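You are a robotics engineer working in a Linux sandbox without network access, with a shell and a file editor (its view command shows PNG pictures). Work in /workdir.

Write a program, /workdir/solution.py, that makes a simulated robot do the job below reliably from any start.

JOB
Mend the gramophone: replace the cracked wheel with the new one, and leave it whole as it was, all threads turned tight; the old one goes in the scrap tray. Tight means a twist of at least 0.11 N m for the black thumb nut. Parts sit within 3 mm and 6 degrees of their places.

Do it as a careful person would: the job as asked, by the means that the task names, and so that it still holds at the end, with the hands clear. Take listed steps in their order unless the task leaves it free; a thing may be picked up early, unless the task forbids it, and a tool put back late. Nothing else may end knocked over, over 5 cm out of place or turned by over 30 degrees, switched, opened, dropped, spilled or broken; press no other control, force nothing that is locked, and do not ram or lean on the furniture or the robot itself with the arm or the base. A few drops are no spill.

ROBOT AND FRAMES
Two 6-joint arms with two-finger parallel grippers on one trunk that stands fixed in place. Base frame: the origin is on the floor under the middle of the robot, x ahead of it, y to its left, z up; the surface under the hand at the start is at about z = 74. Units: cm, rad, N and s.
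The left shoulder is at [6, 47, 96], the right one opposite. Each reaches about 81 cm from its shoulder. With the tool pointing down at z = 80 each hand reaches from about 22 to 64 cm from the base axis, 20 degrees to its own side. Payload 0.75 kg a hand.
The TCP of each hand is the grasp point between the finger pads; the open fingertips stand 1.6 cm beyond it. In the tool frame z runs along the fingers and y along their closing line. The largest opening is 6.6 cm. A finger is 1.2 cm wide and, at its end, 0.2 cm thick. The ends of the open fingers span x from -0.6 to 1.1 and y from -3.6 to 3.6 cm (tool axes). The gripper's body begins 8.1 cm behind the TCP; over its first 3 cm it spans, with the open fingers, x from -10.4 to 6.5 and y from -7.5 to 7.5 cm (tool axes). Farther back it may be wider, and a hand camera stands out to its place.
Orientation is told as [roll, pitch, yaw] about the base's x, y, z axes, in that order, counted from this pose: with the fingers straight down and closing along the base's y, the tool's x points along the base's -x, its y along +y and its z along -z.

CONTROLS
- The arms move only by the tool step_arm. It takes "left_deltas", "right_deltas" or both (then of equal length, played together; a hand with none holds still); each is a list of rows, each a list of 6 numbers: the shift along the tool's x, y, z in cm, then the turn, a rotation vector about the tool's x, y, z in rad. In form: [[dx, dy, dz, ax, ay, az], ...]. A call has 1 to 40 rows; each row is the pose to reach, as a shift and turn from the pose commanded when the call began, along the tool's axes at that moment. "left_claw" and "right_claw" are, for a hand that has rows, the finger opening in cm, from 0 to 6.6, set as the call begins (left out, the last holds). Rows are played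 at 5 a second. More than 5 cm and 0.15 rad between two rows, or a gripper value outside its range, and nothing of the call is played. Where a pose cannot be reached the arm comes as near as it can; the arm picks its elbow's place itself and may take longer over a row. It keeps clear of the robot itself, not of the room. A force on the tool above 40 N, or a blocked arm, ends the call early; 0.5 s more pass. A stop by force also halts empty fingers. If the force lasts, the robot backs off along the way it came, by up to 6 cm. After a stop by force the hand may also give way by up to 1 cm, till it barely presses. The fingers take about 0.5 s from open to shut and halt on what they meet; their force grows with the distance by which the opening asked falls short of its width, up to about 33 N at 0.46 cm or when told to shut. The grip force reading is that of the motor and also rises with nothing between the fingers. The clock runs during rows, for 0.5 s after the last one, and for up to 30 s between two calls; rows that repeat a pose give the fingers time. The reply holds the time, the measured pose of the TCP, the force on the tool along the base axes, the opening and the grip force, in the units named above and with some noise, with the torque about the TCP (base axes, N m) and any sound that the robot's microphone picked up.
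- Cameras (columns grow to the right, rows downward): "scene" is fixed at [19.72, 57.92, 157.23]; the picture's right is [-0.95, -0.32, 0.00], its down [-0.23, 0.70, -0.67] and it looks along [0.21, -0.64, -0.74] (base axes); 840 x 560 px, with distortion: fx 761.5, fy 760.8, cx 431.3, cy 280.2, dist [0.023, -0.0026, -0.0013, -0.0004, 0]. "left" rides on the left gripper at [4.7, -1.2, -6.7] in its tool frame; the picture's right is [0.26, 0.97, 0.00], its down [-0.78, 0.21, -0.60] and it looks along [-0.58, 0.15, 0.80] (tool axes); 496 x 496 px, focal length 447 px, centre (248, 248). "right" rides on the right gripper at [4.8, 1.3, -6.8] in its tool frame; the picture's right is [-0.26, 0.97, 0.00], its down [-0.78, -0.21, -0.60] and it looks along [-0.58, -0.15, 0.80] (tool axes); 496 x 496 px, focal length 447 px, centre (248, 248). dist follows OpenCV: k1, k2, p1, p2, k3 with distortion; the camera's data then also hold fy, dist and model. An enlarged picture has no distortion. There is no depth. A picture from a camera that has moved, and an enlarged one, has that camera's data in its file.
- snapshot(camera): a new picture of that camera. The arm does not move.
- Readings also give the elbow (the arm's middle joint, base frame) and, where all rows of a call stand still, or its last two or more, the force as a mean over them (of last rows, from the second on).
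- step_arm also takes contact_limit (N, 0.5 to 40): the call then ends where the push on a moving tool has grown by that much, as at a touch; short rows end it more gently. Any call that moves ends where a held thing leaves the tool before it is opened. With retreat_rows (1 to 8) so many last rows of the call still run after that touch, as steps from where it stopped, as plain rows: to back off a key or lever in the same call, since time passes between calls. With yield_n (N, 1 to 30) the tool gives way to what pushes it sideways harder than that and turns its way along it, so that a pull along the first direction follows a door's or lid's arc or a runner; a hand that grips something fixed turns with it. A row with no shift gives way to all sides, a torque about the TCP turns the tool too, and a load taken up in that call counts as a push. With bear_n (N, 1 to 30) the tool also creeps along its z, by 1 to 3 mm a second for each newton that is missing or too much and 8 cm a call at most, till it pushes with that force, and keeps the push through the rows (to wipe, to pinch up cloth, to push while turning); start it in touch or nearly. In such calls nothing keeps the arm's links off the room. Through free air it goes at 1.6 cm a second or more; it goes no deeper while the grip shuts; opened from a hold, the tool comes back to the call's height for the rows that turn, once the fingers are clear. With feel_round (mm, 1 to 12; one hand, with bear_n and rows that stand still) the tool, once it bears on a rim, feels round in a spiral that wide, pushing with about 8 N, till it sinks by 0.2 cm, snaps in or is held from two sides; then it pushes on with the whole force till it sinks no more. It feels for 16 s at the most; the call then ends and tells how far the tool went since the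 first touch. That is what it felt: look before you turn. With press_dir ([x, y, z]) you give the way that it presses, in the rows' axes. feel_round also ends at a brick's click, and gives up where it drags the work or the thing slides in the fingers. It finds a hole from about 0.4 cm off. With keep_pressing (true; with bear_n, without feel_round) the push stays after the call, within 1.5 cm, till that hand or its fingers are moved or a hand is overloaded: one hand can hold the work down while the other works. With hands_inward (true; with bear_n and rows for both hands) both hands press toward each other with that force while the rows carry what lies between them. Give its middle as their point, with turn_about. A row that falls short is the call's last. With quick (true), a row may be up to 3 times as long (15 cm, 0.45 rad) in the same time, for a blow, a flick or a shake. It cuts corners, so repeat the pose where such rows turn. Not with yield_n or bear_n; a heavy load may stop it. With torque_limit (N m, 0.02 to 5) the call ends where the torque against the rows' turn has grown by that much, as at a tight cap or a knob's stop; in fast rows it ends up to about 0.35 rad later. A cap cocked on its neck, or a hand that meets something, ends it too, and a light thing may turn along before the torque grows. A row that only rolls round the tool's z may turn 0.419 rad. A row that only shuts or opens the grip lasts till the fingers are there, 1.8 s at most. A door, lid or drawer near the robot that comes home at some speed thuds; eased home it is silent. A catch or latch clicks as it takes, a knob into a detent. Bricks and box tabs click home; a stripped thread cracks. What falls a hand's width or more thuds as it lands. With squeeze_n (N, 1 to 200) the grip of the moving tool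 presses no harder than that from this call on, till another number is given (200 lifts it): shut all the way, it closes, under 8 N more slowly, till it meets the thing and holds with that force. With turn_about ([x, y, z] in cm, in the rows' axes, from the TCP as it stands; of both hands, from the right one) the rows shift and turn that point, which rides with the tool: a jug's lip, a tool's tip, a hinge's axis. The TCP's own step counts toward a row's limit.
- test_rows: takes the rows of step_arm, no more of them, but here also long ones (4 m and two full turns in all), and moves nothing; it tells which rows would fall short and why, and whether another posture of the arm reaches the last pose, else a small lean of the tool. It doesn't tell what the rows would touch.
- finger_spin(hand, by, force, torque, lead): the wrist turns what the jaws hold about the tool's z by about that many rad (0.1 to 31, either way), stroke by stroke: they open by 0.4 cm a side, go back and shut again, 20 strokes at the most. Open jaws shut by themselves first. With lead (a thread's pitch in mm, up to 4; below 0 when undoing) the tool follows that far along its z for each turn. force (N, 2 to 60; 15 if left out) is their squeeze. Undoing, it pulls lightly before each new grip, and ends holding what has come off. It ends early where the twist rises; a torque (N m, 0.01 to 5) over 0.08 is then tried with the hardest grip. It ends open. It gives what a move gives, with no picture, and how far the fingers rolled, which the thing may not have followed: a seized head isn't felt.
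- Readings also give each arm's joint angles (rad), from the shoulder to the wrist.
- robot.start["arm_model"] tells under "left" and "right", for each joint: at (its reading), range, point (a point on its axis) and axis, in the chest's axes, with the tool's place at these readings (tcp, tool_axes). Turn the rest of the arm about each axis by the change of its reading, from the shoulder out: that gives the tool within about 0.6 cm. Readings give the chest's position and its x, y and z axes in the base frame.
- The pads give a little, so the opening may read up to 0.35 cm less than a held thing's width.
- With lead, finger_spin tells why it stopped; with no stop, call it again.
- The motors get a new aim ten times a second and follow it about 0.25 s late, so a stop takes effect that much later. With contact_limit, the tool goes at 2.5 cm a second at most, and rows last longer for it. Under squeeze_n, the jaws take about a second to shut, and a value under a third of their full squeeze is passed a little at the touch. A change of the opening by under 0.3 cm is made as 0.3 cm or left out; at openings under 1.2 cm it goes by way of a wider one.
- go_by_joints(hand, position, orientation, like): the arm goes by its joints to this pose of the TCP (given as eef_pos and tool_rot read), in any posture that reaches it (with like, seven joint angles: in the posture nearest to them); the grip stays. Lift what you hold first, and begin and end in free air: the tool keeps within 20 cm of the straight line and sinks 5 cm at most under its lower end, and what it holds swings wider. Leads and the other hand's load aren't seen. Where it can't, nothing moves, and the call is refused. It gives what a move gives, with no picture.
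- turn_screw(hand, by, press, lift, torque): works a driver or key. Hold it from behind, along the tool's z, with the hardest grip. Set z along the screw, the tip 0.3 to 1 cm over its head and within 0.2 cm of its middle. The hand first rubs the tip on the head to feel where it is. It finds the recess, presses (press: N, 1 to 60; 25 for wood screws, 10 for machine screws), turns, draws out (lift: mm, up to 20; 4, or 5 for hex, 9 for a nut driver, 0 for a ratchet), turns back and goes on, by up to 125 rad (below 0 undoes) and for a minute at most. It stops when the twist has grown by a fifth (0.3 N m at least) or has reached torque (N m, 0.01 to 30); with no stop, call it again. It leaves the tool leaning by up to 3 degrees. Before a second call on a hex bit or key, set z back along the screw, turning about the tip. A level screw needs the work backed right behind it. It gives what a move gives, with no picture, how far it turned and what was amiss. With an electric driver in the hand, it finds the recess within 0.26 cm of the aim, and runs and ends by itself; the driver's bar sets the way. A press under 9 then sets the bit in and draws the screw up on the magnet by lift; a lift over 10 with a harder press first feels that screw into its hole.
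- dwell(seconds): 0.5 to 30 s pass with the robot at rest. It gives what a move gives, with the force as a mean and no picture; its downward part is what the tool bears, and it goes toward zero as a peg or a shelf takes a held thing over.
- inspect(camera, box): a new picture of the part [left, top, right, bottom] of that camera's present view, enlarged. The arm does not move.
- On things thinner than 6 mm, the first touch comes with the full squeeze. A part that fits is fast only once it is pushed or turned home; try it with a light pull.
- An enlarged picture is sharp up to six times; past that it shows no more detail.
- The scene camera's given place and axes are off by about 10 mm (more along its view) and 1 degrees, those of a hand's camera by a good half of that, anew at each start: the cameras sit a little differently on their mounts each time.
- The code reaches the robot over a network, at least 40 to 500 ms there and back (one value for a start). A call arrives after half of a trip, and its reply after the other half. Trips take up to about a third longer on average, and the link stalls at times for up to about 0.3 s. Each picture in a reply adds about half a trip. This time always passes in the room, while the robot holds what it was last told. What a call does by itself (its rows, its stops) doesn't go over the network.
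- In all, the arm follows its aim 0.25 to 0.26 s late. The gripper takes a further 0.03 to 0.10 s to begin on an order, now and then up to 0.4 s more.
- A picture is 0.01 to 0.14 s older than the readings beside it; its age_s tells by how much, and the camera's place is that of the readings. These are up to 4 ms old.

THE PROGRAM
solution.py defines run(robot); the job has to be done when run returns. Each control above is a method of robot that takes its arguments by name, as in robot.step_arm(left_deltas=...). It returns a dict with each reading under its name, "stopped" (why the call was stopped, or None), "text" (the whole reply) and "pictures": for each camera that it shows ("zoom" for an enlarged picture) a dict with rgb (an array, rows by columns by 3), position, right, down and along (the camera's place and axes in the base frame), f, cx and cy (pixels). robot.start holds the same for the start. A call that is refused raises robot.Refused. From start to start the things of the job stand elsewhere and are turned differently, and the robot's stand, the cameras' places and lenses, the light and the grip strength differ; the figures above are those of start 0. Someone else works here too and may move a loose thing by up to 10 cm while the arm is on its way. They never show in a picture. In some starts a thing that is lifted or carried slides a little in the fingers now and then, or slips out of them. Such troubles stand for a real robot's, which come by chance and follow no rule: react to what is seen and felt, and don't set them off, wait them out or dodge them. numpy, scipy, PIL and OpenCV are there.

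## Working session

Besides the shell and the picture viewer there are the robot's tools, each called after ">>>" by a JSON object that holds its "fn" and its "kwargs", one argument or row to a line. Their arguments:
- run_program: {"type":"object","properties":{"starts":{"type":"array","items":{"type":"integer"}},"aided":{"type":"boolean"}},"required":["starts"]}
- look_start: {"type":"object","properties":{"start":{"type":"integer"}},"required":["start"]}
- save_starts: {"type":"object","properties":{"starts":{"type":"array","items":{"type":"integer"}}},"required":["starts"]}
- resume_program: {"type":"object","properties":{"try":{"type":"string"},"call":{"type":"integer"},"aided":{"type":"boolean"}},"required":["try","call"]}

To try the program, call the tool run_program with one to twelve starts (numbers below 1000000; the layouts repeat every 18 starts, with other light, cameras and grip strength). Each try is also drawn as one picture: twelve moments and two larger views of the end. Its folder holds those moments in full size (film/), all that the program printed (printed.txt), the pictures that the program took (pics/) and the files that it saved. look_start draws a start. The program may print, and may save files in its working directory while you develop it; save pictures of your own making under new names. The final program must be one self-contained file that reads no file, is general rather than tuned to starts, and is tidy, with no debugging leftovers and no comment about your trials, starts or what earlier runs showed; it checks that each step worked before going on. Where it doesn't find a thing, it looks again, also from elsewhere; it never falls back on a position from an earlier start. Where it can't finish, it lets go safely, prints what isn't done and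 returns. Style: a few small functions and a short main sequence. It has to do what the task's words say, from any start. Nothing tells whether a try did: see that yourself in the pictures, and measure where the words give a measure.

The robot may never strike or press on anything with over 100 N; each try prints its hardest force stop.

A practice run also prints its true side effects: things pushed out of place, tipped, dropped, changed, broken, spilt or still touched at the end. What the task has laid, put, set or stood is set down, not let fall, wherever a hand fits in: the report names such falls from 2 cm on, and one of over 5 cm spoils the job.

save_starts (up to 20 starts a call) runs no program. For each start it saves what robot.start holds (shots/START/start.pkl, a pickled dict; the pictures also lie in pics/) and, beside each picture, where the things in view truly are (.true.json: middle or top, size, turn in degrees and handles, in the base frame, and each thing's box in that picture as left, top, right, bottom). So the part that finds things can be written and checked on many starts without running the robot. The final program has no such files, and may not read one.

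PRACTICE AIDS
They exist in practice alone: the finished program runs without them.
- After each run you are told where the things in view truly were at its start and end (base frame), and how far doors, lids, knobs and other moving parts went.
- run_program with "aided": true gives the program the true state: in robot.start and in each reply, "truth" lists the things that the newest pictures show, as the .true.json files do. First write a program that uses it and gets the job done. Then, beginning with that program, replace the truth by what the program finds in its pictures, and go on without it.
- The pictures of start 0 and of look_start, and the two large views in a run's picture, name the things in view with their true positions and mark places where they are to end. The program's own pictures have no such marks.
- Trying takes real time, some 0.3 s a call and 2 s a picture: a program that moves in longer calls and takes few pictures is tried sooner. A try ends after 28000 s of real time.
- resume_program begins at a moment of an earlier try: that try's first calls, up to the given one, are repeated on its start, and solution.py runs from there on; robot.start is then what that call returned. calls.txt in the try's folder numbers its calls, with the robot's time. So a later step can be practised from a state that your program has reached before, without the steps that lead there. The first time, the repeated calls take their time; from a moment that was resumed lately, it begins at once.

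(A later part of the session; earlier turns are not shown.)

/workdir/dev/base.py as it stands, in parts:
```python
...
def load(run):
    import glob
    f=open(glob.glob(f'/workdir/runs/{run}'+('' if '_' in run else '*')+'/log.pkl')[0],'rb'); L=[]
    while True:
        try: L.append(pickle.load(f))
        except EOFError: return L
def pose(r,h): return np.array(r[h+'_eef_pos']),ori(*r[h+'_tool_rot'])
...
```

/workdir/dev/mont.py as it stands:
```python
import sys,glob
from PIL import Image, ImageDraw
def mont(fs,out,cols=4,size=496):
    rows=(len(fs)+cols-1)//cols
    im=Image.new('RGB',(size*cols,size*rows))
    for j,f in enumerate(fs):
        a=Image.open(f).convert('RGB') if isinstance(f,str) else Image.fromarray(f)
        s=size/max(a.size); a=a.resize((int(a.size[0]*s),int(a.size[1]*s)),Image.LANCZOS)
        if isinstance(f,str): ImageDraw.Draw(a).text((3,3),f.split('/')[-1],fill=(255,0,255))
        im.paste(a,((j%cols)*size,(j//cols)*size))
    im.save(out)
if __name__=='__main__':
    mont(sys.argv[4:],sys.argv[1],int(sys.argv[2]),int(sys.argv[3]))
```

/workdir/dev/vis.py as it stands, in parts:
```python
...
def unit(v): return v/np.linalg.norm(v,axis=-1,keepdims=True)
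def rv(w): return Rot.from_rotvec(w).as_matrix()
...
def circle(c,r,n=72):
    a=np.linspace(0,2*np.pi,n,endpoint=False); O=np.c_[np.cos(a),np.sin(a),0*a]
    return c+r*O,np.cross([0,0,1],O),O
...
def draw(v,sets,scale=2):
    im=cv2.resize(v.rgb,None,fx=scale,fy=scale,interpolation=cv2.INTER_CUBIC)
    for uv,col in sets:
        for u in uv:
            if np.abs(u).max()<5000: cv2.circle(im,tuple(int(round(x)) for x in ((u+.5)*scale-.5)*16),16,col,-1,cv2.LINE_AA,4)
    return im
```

View /workdir/pics/m.png

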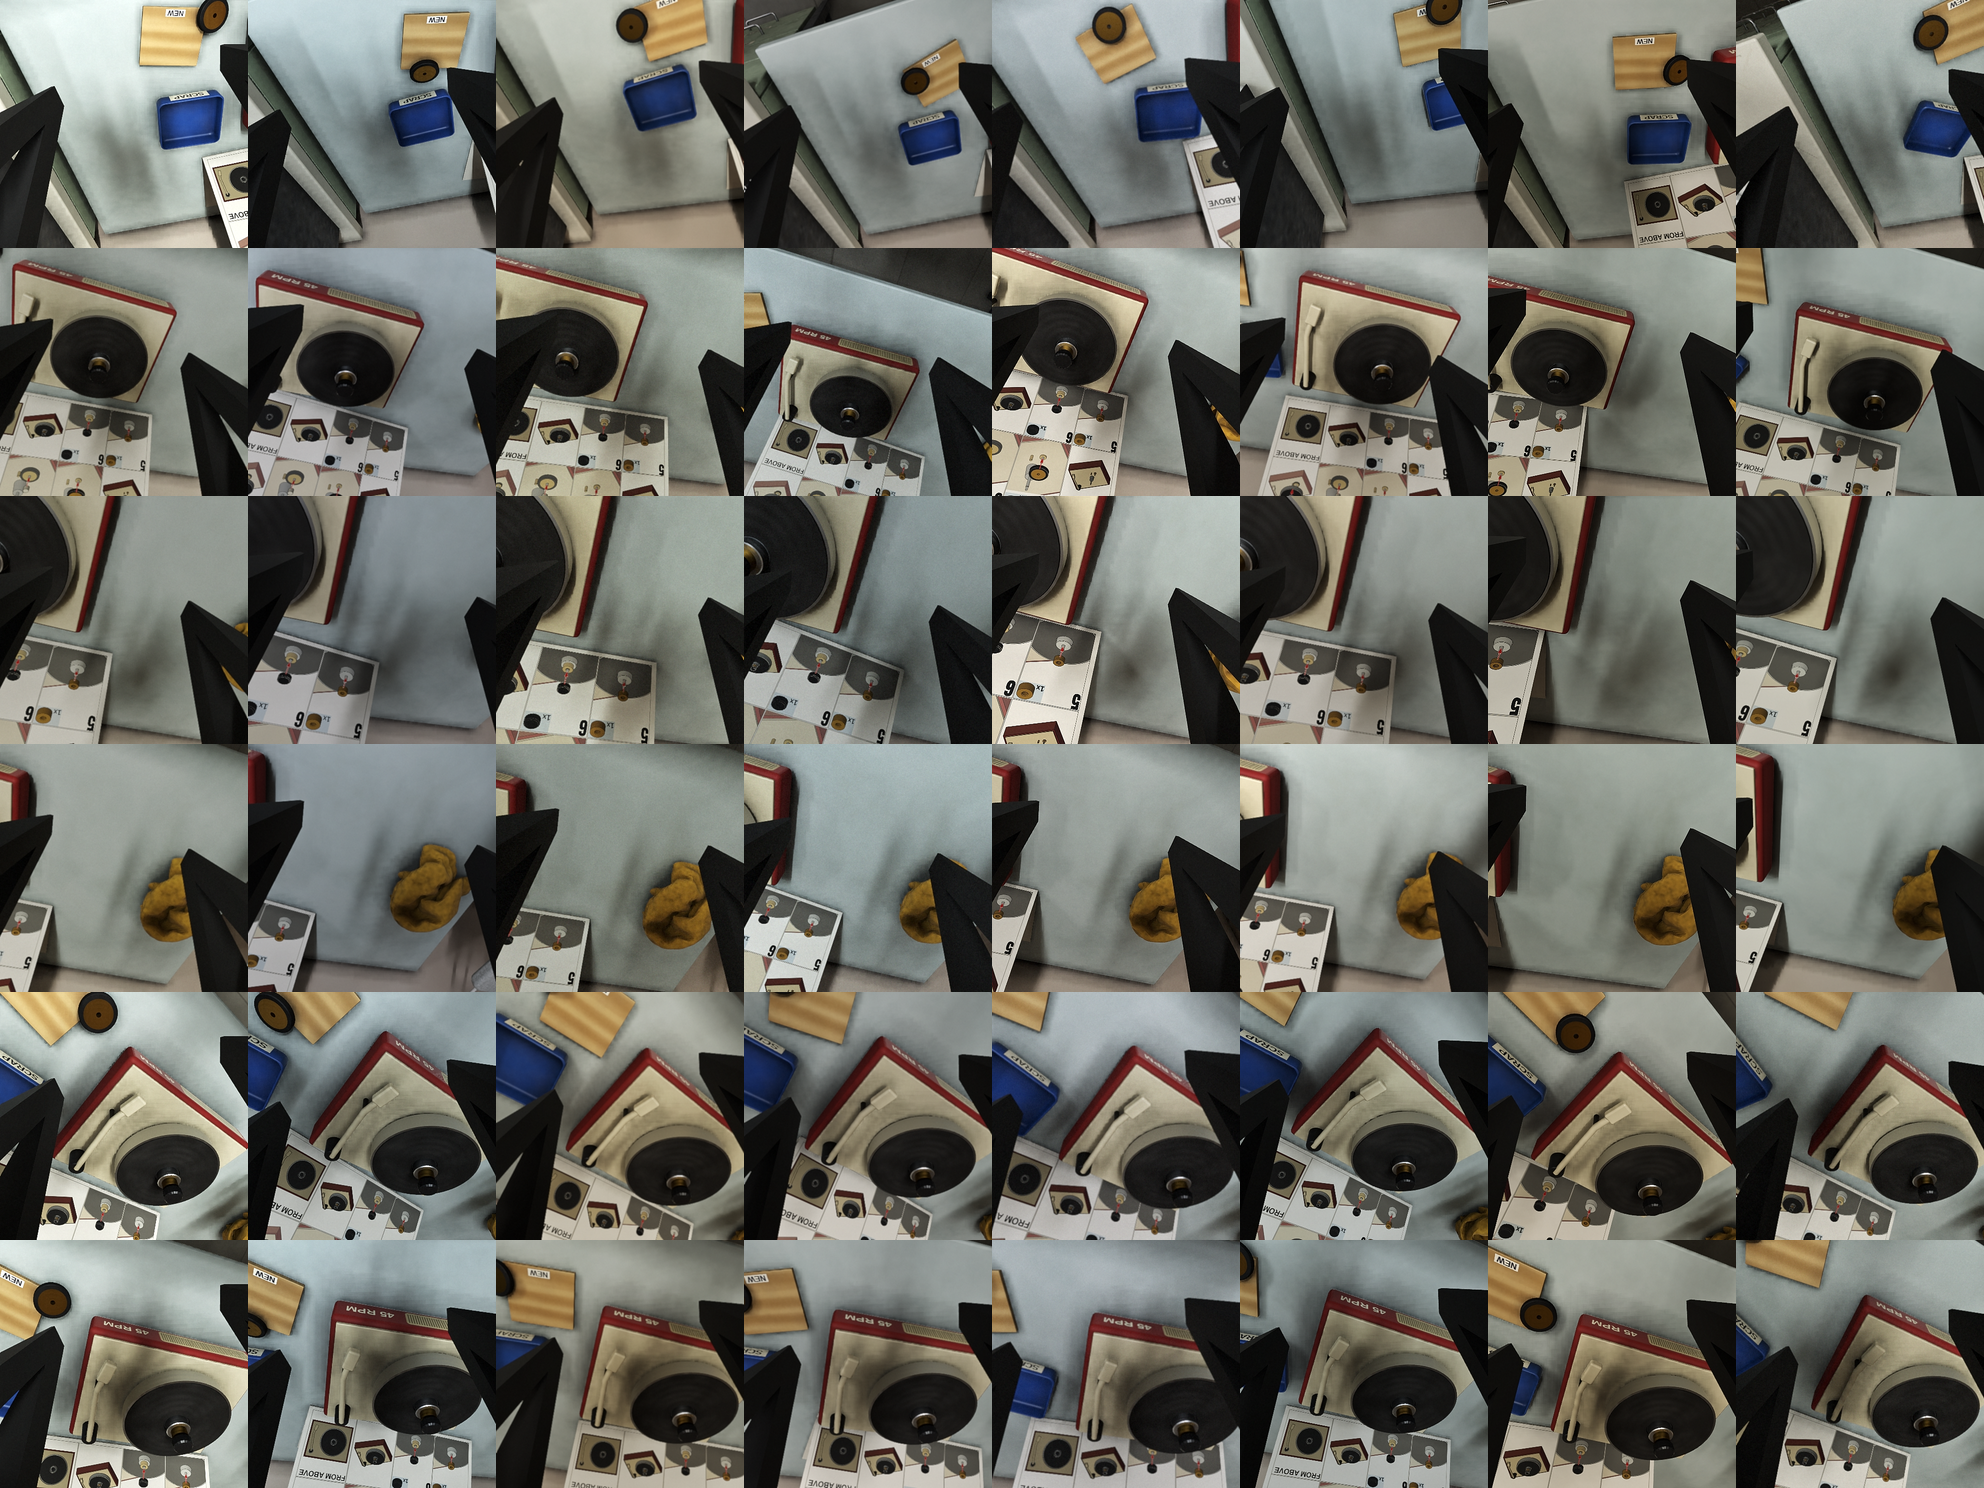

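```bash
cd /workdir && cat > dev/b1.py <<'E'
from vis import *
from mont import mont
D=pickle.load(open('/workdir/dev/D.pkl','rb'))
class V:
    def __init__(s,h,r,d):
        s.rgb=d['rgb']; s.f=d['f']; s.c=np.array([d['cx'],d['cy']])-.5
        s.p,s.R=pose(r,h); s.w=r[h+'_width']; s.h=h
        s.mp=s.R.T@(d['position']-s.p); s.mR=s.R.T@Rot.from_matrix(np.array([d['right'],d['down'],d['along']]).T).as_matrix()
        s.g=gaussian_filter(s.rgb[...,1].astype(float),.8)
    def ptool(s,P,c):
        q=(P-s.mp-c[7:10])@(rv(c[10:13])@s.mR); return q[...,:2]/np.maximum(q[...,2:],.1)*s.f+s.c
    def proj(s,P,c): return s.ptool((P@rv([0,0,c[3]]).T+c[:3]-s.p)@(rv(c[4:7])@s.R),c)
    def cam(s,c): return (s.p+rv(c[4:7])@s.R@(s.mp+c[7:10])-c[:3])@rv([0,0,c[3]])
def samp(im,uv): return map_coordinates(im,[uv[...,1],uv[...,0]],order=1,cval=np.nan)
def normals(uv): t=np.gradient(uv,axis=-2); return unit(np.stack([t[...,1],-t[...,0]],-1)+1e-9)
def score(v,uv,blur):
    g=np.log(gaussian_filter(v.g,blur)+10); n=normals(uv)*blur
    return np.nan_to_num(np.clip(samp(g,uv+n)-samp(g,uv-n),0,1)).sum(-1)
def search(v,uv,rng):
    n=normals(uv); d=np.arange(-rng-1,rng+1.1,.5); t=n[:,::-1]*[1,-1]
    prof=sum(samp(v.g,uv[:,None]+d[:,None]*n[:,None]+k*t[:,None]) for k in(-2,0,2))/3
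    g=np.nan_to_num(prof[:,4:]-prof[:,:-4]); w=g*np.exp(-.5*(d[2:-2]/rng)**2); i=w.argmax(1)
    wt=np.where(abs(np.arange(g.shape[1])-i[:,None])<=4,np.maximum(g-.5*g[np.arange(len(i)),i,None],0),0)+1e-9
    off=(wt*d[2:-2]).sum(1)/wt.sum(1)
    return (g.max(1)>6)&~np.isnan(prof).any(1),uv+off[:,None]*n,n
G=dict(hx=10.3,hy=12.8,cx=0,cy=-2.5,zd=5.8,th=.2,rm=8.15,zm=9.1,
       bx=.6,by=.2,bz=1.6,ax=1.4,ay=1.8,ex=-.6,fx=-1.6,fy=0,ey=0)
def case_edges(g,cam):
    E=[]; c=np.array([g['cx'],g['cy'],0])
    for o,hw,L in (((1,0,0),g['hx'],12),((-1,0,0),g['hx'],12),((0,1,0),g['hy'],9.5),((0,-1,0),g['hy'],9.5)):
        o=np.array(o,float); t=np.cross([0,0,1],o); m=c+o*hw+[0,0,g['zd']-g['th']*((cam-c)@o>hw)]
        E.append(np.linspace(m-t*L,m+t*L,24))
    E.append(circle(np.array([0,0,g['zm']]),g['rm'])[0][::-1])
    return E
def finger_pts(g,w,s):
    return np.array([[g['ax'],g['ay'],-1.5],[g['bx'],g['by'],g['bz']],[g['bx'],g['ey'],g['bz']],[g['ex'],g['ey'],g['bz']],[g['fx'],g['fy'],-3]])*[1,s,1]+[0,s*w/2,0]
def finger_edges(g,w):
    E=[]
    for s in(1,-1):
        A,B,C,Ee,F=finger_pts(g,w,s)
        for a,b in((A,B),(C,Ee),(Ee,F)): E.append(np.linspace(a,b,12)[1:-1][::-s])
    return E
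def mask(v,g,c):
    m=np.zeros(v.g.shape,np.uint8)
    for s in(1,-1):
        u=v.ptool(finger_pts(g,v.w,s),c); u[0]+=9*(u[0]-u[1]); u[4]+=9*(u[4]-u[3]); cv2.fillPoly(m,[u.astype(np.int32)],1)
    return cv2.dilate(m,np.ones((13,13)))
def measure(v,g,c,rng,case=True):
    M=[search(v,v.ptool(e,c),min(rng,8)) for e in finger_edges(g,v.w)]
    if case:
        m=mask(v,g,c).astype(float)
        for e in case_edges(g,v.cam(c)):
            ok,q,n=search(v,v.proj(e,c),rng); M.append((ok&(samp(m,q)==0),q,n))
    return [np.concatenate(x) for x in zip(*M)]
def resid(v,g,c,M,case=True):
    uv=v.ptool(np.vstack(finger_edges(g,v.w)),c)
    if case: uv=np.vstack([uv,v.proj(np.vstack(case_edges(g,v.cam(c))),c)])
    ok,q,n=M; return ((uv-q)*n).sum(1)[ok]
def fit(vs,g,c,sp,rngs,case=True,c0=None):
    sp=np.array(sp); c0=c.copy() if c0 is None else c0; x=(c-c0)/sp
    for rng in rngs:
        Ms=[measure(v,g,c0+x*sp,rng,case) for v in vs]
        s=least_squares(lambda x:np.concatenate([resid(v,g,c0+x*sp,M,case) for v,M in zip(vs,Ms)]+[x*rng/6]),x,loss='soft_l1',f_scale=rng/8); x=s.x
    return c0+x*sp,np.abs(s.fun[:-13])
def show(v,g,c): return draw(v,[(v.ptool(np.vstack(finger_edges(g,v.w)),c),(255,0,255)),(v.proj(np.vstack(case_edges(g,v.cam(c))),c),(0,255,0))])
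SP=[5,5,.5,1e-4,.05,.05,.05,.5,.5,.5,.01,.01,.01]
if __name__=='__main__':
    ims=[];OUT={}
    for s in D:
        S=[t for t in D[s][1][3] if 'platter' in t['name']][0]['centre']
        for h,idx in(('left',[2,3,4]),('right',[15,16])):
            vs=[V(*D[s][j][:3]) for j in idx]; c=np.zeros(13); c[:3]=S[0],S[1],74; c0=c.copy()
            v=V(*D[s][11 if h=='left' else 23][:3]); a=np.arange(-1.5,1.51,.15); T=np.stack(np.meshgrid(a,a,a),-1).reshape(-1,1,3)
            sc=sum(score(v,v.ptool(e-T,c),5) for e in finger_edges(G,v.w)); c[7:10]=T[sc.argmax(),0]
            c,e=fit([v],G,c,SP,(8,5),False,c0)
            a=np.radians(np.arange(-7,7.1,1)); best=[]
            v=vs[0]; W=np.stack(np.meshgrid(a,a,a[::2]),-1).reshape(-1,3); E=case_edges(G,v.cam(c))
            sc=sum(score(v,v.ptool((e+c[:3]-v.p)@(rv(W)@v.R),c),4) for e in E); c[4:7]=W[sc.argmax()]
            c,e=fit(vs[:1],G,c,SP,(12,6),c0=c0); c,e=fit(vs,G,c,SP,(12,6,3),c0=c0)
            print(s,h,c[:3]-c0[:3],np.degrees(c[4:7]),c[7:10],np.degrees(c[10:]),len(e),np.median(e).round(2),v.f); ims.append(show(vs[0],G,c)); OUT[s,h]=c,c0
    pickle.dump(OUT,open('C.pkl','wb')); mont(ims,'../pics/m.png',6,330)
E
cd dev && time python3 b1.py
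```

```text
0 left [-0.197  0.588  0.449] [-0.5    5.059 -1.276] [ 0.859 -1.337 -0.49 ] [-5.08  -2.383 -3.66 ] 322 1.17 447.1
0 right [ 0.432  0.407 -0.742] [3.649 3.871 2.188] [-1.193 -0.366  0.121] [0.915 1.789 1.059] 339 0.77 447.1
2 left [-0.39   0.737 -0.358] [2.81  1.517 2.489] [-0.723 -0.622  1.05 ] [-0.914 -1.562  0.938] 310 0.94 447.1
2 right [ 0.566 -1.025 -0.178] [ 1.817 -5.776 -4.066] [-0.594  0.189  0.725] [-0.739  2.677 -1.368] 275 0.74 447.1
5 left [-0.557  1.195  0.157] [3.579 6.998 2.042] [ 0.005 -1.062  0.088] [-2.736 -1.782  0.13 ] 390 1.13 447.1
5 right [-0.049  0.583 -0.358] [-2.731 -2.089  0.373] [-0.368 -0.403 -0.819] [-1.448  1.591 -0.101] 322 0.75 447.1
7 left [ 0.274  1.017 -0.637] [-3.965 -0.983  1.038] [-0.041 -0.122 -0.559] [-0.479  3.448  0.113] 494 1.24 447.1
7 right [ 0.26  -0.48  -0.411] [ 2.727 -2.958 -1.782] [-0.929 -0.416  0.532] [-1.439  3.392 -0.01 ] 320 0.79 447.1
9 left [ 0.361 -0.022  0.238] [-4.669  4.538  0.622] [ 0.534 -0.856 -0.784] [-4.948 -3.529 -3.025] 334 0.95 447.1
9 right [-0.011  0.45  -0.59 ] [-1.871  1.325 -4.804] [-0.828  0.412  1.044] [-0.443  0.153 -2.001] 254 0.72 447.1
13 left [ 0.667  0.815 -0.015] [-1.092 -0.961  0.18 ] [-0.082 -0.09  -0.127] [-0.688  1.728  0.483] 492 1.05 447.1
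13 right [ 0.335 -0.549 -0.233] [ 0.623 -3.306  3.171] [-1.143  0.038 -0.104] [-0.598  1.109 -0.315] 336 0.84 447.1
16 left [0.206 1.648 0.245] [ 5.676  0.833 -1.752] [-1.299  0.187 -0.12 ] [ 0.105  1.748 -2.248] 398 1.27 447.1
16 right [-0.127  0.617 -0.232] [-1.267  3.42   3.35 ] [-0.606  0.348  1.213] [-0.293 -0.737 -0.857] 315 1.01 447.1
17 left [ 0.106 -0.041 -0.458] [-5.629 -0.439 -1.989] [-1.424  0.306  1.224] [-0.872  3.161 -1.722] 500 1.19 447.1
17 right [-0.153  0.183 -1.181] [ 0.679  0.821 -4.051] [-0.199 -0.072  0.326] [ 1.21   2.023 -1.045] 287 0.81 447.1
real	0m8.494s
user	0m8.528s
sys	0m0.172s
```

View /workdir/pics/m.png

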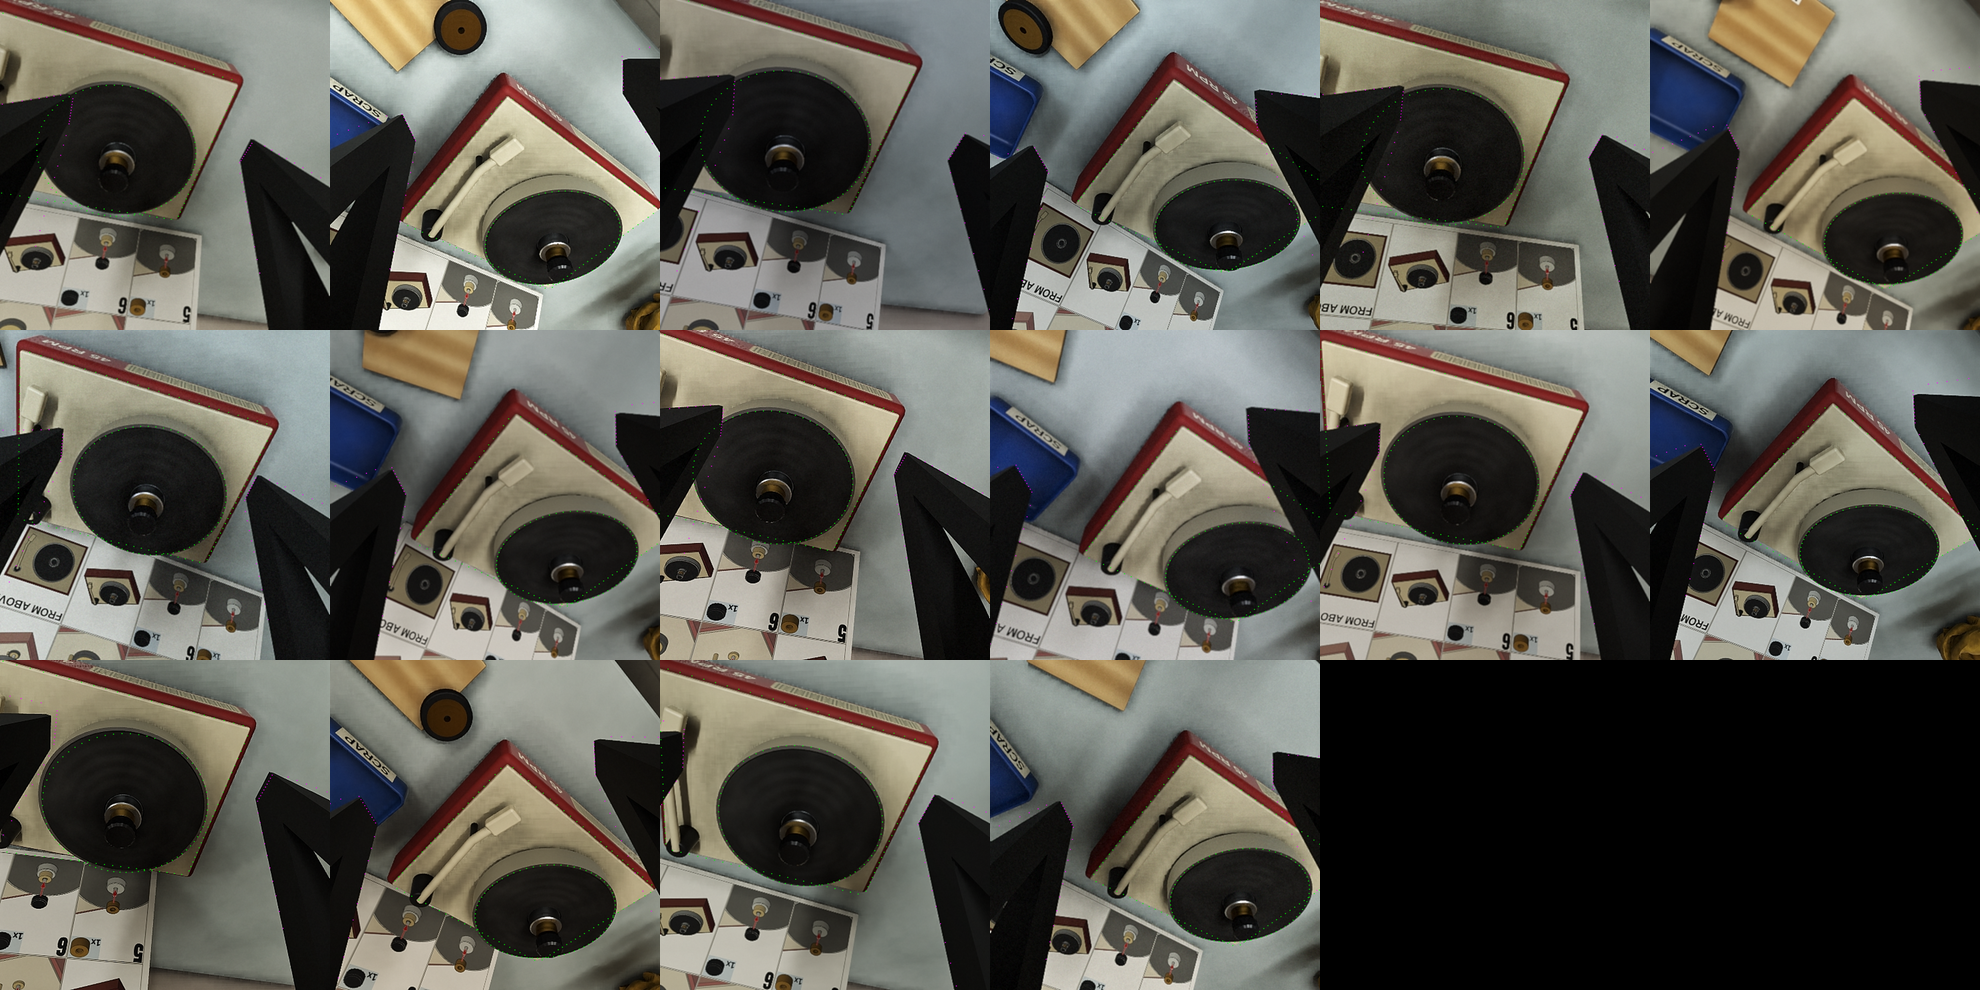

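```bash
cd /workdir && cat > dev/b2.py <<'E'
import b1
from b1 import *
def meas(v,g,c,rng,m):
    M=[]
    for e in case_edges(g,v.cam(c)):
        ok,q,n=search(v,v.proj(e,c),rng); M.append((ok&(samp(m,q)==0),q,n))
    return [np.concatenate(x) for x in zip(*M)]
def res(v,g,c,M):
    ok,q,n=M; return ((v.proj(np.vstack(case_edges(g,v.cam(c))),c)-q)*n).sum(1)[ok]
def fit2(vs,g,c,sp,rngs,c0,m):
    sp=np.array(sp); x=(c-c0)/sp
    for rng in rngs:
        Ms=[meas(v,g,c0+x*sp,rng,m) for v in vs]
        s=least_squares(lambda x:np.concatenate([res(v,g,c0+x*sp,M) for v,M in zip(vs,Ms)]+[x*rng/4]),x,loss='soft_l1',f_scale=rng/8); x=s.x
    return c0+x*sp,np.abs(s.fun[:-13])
if __name__=='__main__':
  OUT={};ims=[]
  for s in D:
    S=[t for t in D[s][1][3] if 'platter' in t['name']][0]['centre']; h='left'
    vs=[V(*D[s][j][:3]) for j in range(2,9)]; c=np.zeros(13); c[:3]=S[0],S[1],74; c0=c.copy()
    v=V(*D[s][11][:3]); m=cv2.dilate((v.g<40).astype(np.uint8),np.ones((13,13))).astype(float)
    a=np.radians(np.arange(-7,7.1,1)); v=vs[0]; W=np.stack(np.meshgrid(a,a,a[::2]),-1).reshape(-1,3); E=case_edges(G,v.cam(c))
    sc=sum(score(v,v.ptool((e+c[:3]-v.p)@(rv(W)@v.R),c),4) for e in E); c[4:7]=W[sc.argmax()]
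    c,e=fit2(vs[:1],G,c,SP,(12,6),c0,m); c,e=fit2(vs[:3],G,c,SP,(20,12,6),c0,m); c,e=fit2(vs,G,c,SP,(20,12,6,3),c0,m)
    print(s,h,c[:3]-c0[:3],np.degrees(c[4:7]),c[7:10],np.degrees(c[10:]),len(e),np.median(e).round(2)); OUT[s]=c,c0,m
    # finger corners on the plane y=+-w/2
    v=V(*D[s][12][:3]); cs,_=cv2.findContours((v.g<60).astype(np.uint8),cv2.RETR_EXTERNAL,cv2.CHAIN_APPROX_NONE)
    for k in sorted(cs,key=len)[-2:]:
        P=cv2.approxPolyDP(k,1.5,True)[:,0]
        if P[:,0].mean()>250:
            d=np.c_[(P-v.c)/v.f,np.ones(len(P))]@(rv(c[10:])@v.mR).T; o=v.mp+c[7:10]; X=o+d*((v.w/2-o[1])/d[:,1:2])
            print('     ',X[:,[0,2]].round(2).tolist()[:4])
    ims+=[show(vs[0],G,c),show(v,G,c)]
  pickle.dump(OUT,open('C2.pkl','wb')); mont(ims[:8],'../pics/m.png',4,496)
E
cd dev && time python3 b2.py
```

```text
0 left [-0.516 -0.17  -0.963] [ 1.708  3.757 16.461] [ 1.842  0.998 -0.055] [-0.995 -1.598 14.272] 577 1.07
      [[0.34, 2.87], [-1.24, 3.8], [-3.06, -0.25], [-3.87, 0.21]]
2 left [-0.044  0.028  1.139] [ 2.826 -1.498  1.303] [-0.646 -0.42  -0.216] [ 0.495 -0.022 -0.039] 519 1.2
      [[0.91, 0.3], [-0.02, 0.33], [-0.4, -1.39], [-0.51, -1.63]]
5 left [-0.819 -0.536  0.383] [ 2.453  5.927 18.039] [ 1.606  0.399 -0.016] [-1.659 -2.971 17.152] 528 0.95
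      [[0.55, 1.8], [-1.11, 2.57], [-2.03, 0.13], [-2.5, -0.59]]
7 left [ 1.004 -1.027 -5.105] [ -7.085  -2.624 -14.428] [-1.019 -1.332  4.406] [ -0.356   3.42  -15.557] 574 1.34
      [[0.7, 6.83], [-0.06, 6.46], [-0.49, 4.15], [-0.61, 4.0]]
9 left [-0.314 -0.22  -1.453] [-0.793  1.734  0.235] [ 0.327 -0.257 -0.057] [-0.469  0.614 -3.257] 593 0.8
      [[0.8, 3.61], [-0.13, 3.52], [-1.03, -1.28], [-1.3, -1.27]]
13 left [-0.115 -0.393 -6.504] [ -2.75    0.988 -13.853] [-0.2   -1.705  6.371] [ -1.492   0.466 -13.135] 579 1.02
      [[0.87, 8.86], [0.04, 8.51], [-0.67, 4.71], [-0.99, 4.27]]
16 left [-0.463 -0.196  0.017] [ 1.48   3.712 -0.018] [0.065 0.171 0.176] [-0.331 -1.798  0.161] 599 0.95
      [[1.22, 1.86], [0.25, 1.83], [-0.47, -2.08], [-0.74, -2.01]]
17 left [ 0.83  -1.49  -9.427] [ -6.217  -2.57  -21.642] [-2.271 -0.917 10.579] [ -0.719   3.492 -21.791] 560 1.07
      [[0.86, 11.65], [0.06, 11.13], [-0.32, 9.11], [-0.4, 9.15]]
real	0m9.338s
user	0m9.392s
sys	0m0.152s
```

View /workdir/pics/m.png

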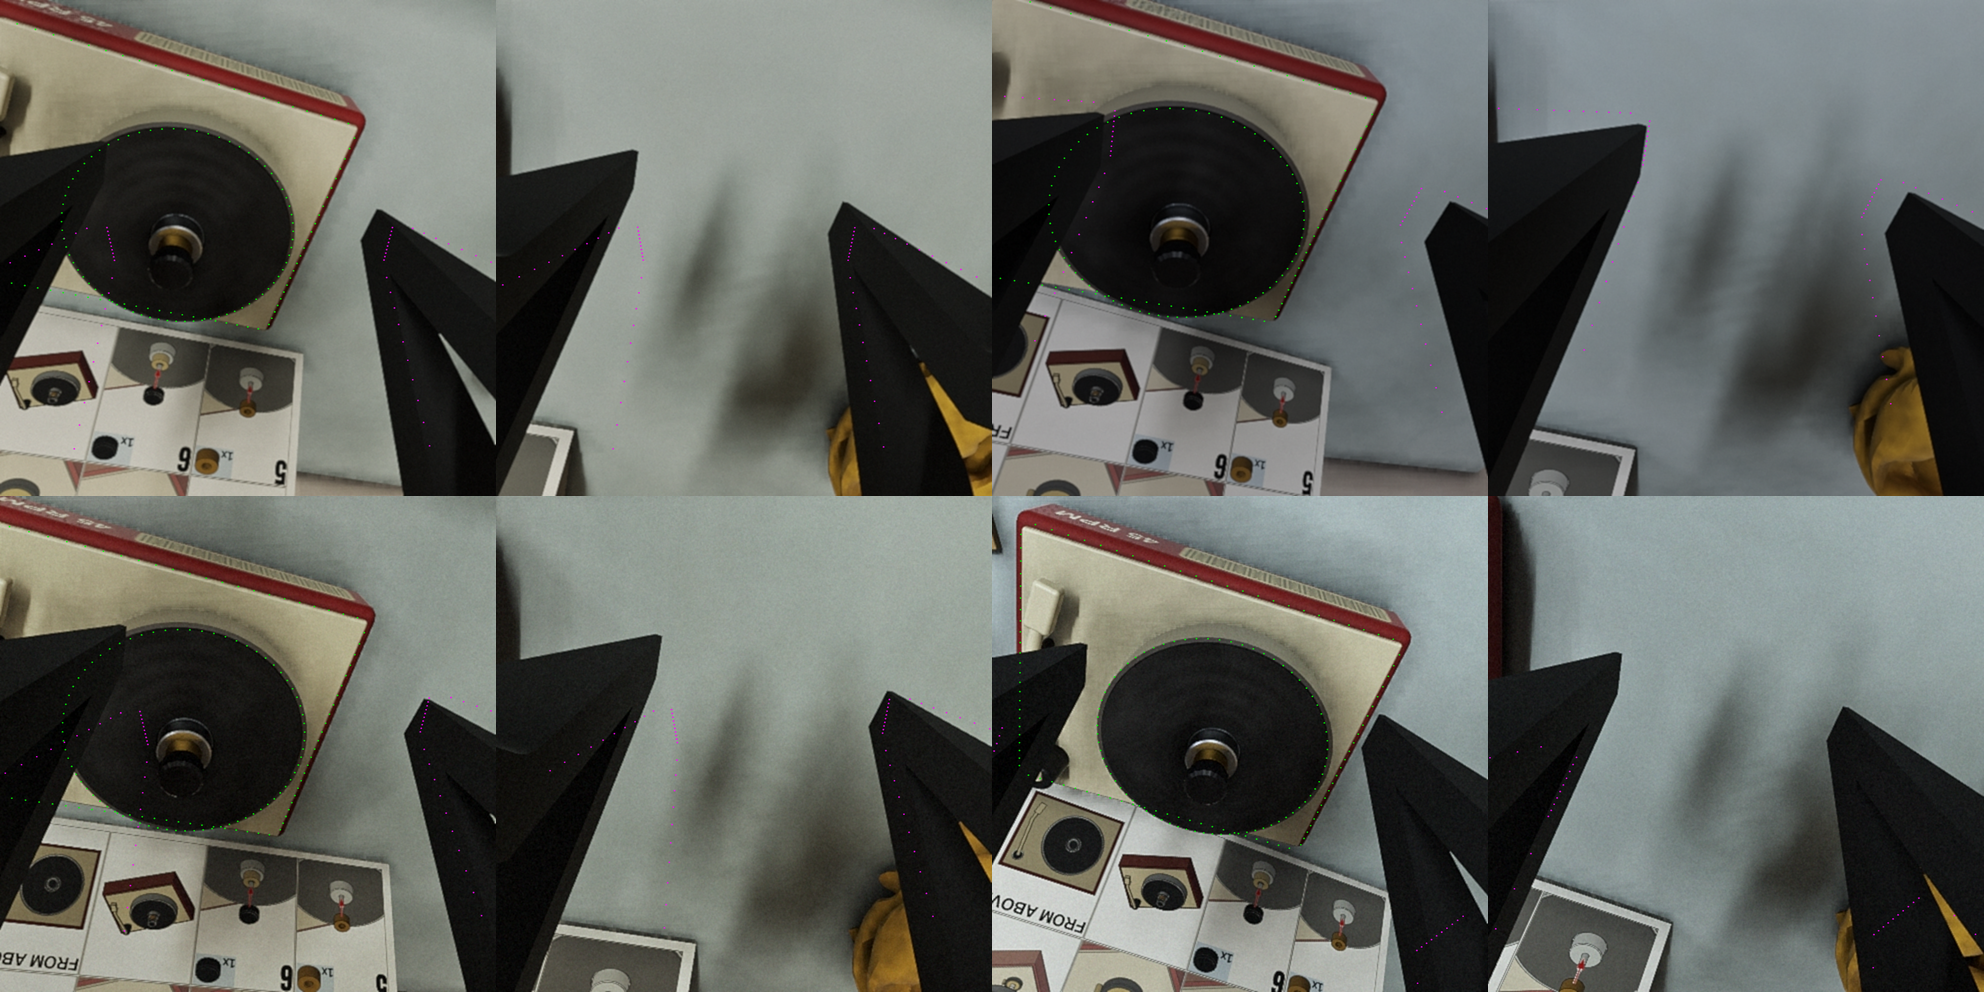

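```bash
cd /workdir/dev && python3 - <<'E'
import re
s=open('b1.py').read()
s=s.replace("s.g=gaussian_filter(s.rgb[...,1].astype(float),.8)","s.g=gaussian_filter(s.rgb[...,1].astype(float),.7); s.l=np.log(s.g+10)")
s=s.replace("prof=sum(samp(v.g,","prof=sum(samp(v.l,").replace("g.max(1)>6","g.max(1)>.15")
s=s.replace("resid(v,g,c0+x*sp,M,case) for v,M in zip(vs,Ms)]+[x*rng/6]),x,loss='soft_l1',f_scale=rng/8)","np.arcsinh(resid(v,g,c0+x*sp,M,case)*4/rng) for v,M in zip(vs,Ms)]+[x*3]),x)")
open('b1.py','w').write(s)
s=open('b2.py').read()
s=s.replace("res(v,g,c0+x*sp,M) for v,M in zip(vs,Ms)]+[x*rng/4]),x,loss='soft_l1',f_scale=rng/8)","np.arcsinh(res(v,g,c0+x*sp,M)*4/rng) for v,M in zip(vs,Ms)]+[x*3]),x)")
s=s.replace("ims+=[show(vs[0],G,c),show(v,G,c)]","ims+=[show(v,G,c) for v in vs+[v]]")
open('b2.py','w').write(s)
E
time python3 b2.py
```

```text
0 left [-0.184 -0.48  -0.504] [0.33  2.842 2.128] [ 1.163 -0.162 -0.728] [-0.162 -0.432  0.009] 577 0.84
      [[0.83, 2.11], [-0.17, 2.14], [-0.93, -2.07], [-1.26, -1.89]]
2 left [0.002 0.101 0.47 ] [ 2.864 -1.593  1.294] [-0.61  -0.315  0.342] [ 0.746  0.032 -0.01 ] 519 1.08
      [[1.01, 0.74], [0.09, 0.78], [-0.28, -0.92], [-0.38, -1.15]]
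5 left [-0.417 -0.76  -0.097] [0.622 4.244 0.742] [ 0.319 -0.68  -0.199] [-0.26  -0.356  0.054] 537 0.85
      [[1.05, 1.53], [0.08, 1.48], [-0.39, -1.0], [-0.61, -1.72]]
7 left [ 0.564 -0.042 -0.473] [-6.153 -0.611  1.363] [-0.058 -0.214 -0.295] [-0.537  2.209 -0.077] 554 1.2
      [[0.34, 1.87], [-0.63, 1.94], [-1.16, -0.22], [-1.35, -0.36]]
9 left [-0.243 -0.257 -0.864] [-0.825  1.582  3.335] [ 0.344  0.132 -0.674] [-0.211  0.65  -0.184] 598 0.87
      [[0.74, 2.72], [-0.23, 2.78], [-1.16, -1.92], [-1.79, -1.77]]
13 left [-0.013 -0.278 -0.129] [-3.094  1.392 -0.671] [ 0.176 -0.414 -0.147] [-0.997  0.555 -0.049] 579 1.07
      [[0.43, 1.89], [-0.58, 1.94], [-1.34, -0.91], [-1.44, -1.62]]
16 left [-0.339 -0.432  0.041] [ 0.85   3.169 -0.105] [-0.27   0.214 -0.043] [-0.041 -0.989  0.026] 596 0.98
      [[1.02, 1.69], [0.12, 1.69], [-0.0, 1.55], [-0.69, -2.26]]
17 left [ 0.352 -0.143  0.419] [-5.79  -0.552  0.57 ] [-1.36   0.3    0.583] [-0.786  2.566 -0.147] 523 1.23
      [[0.28, 1.17], [-0.74, 1.26], [-1.26, -0.62], [-1.37, -0.5]]
real	0m13.133s
user	0m13.190s
sys	0m0.188s
```

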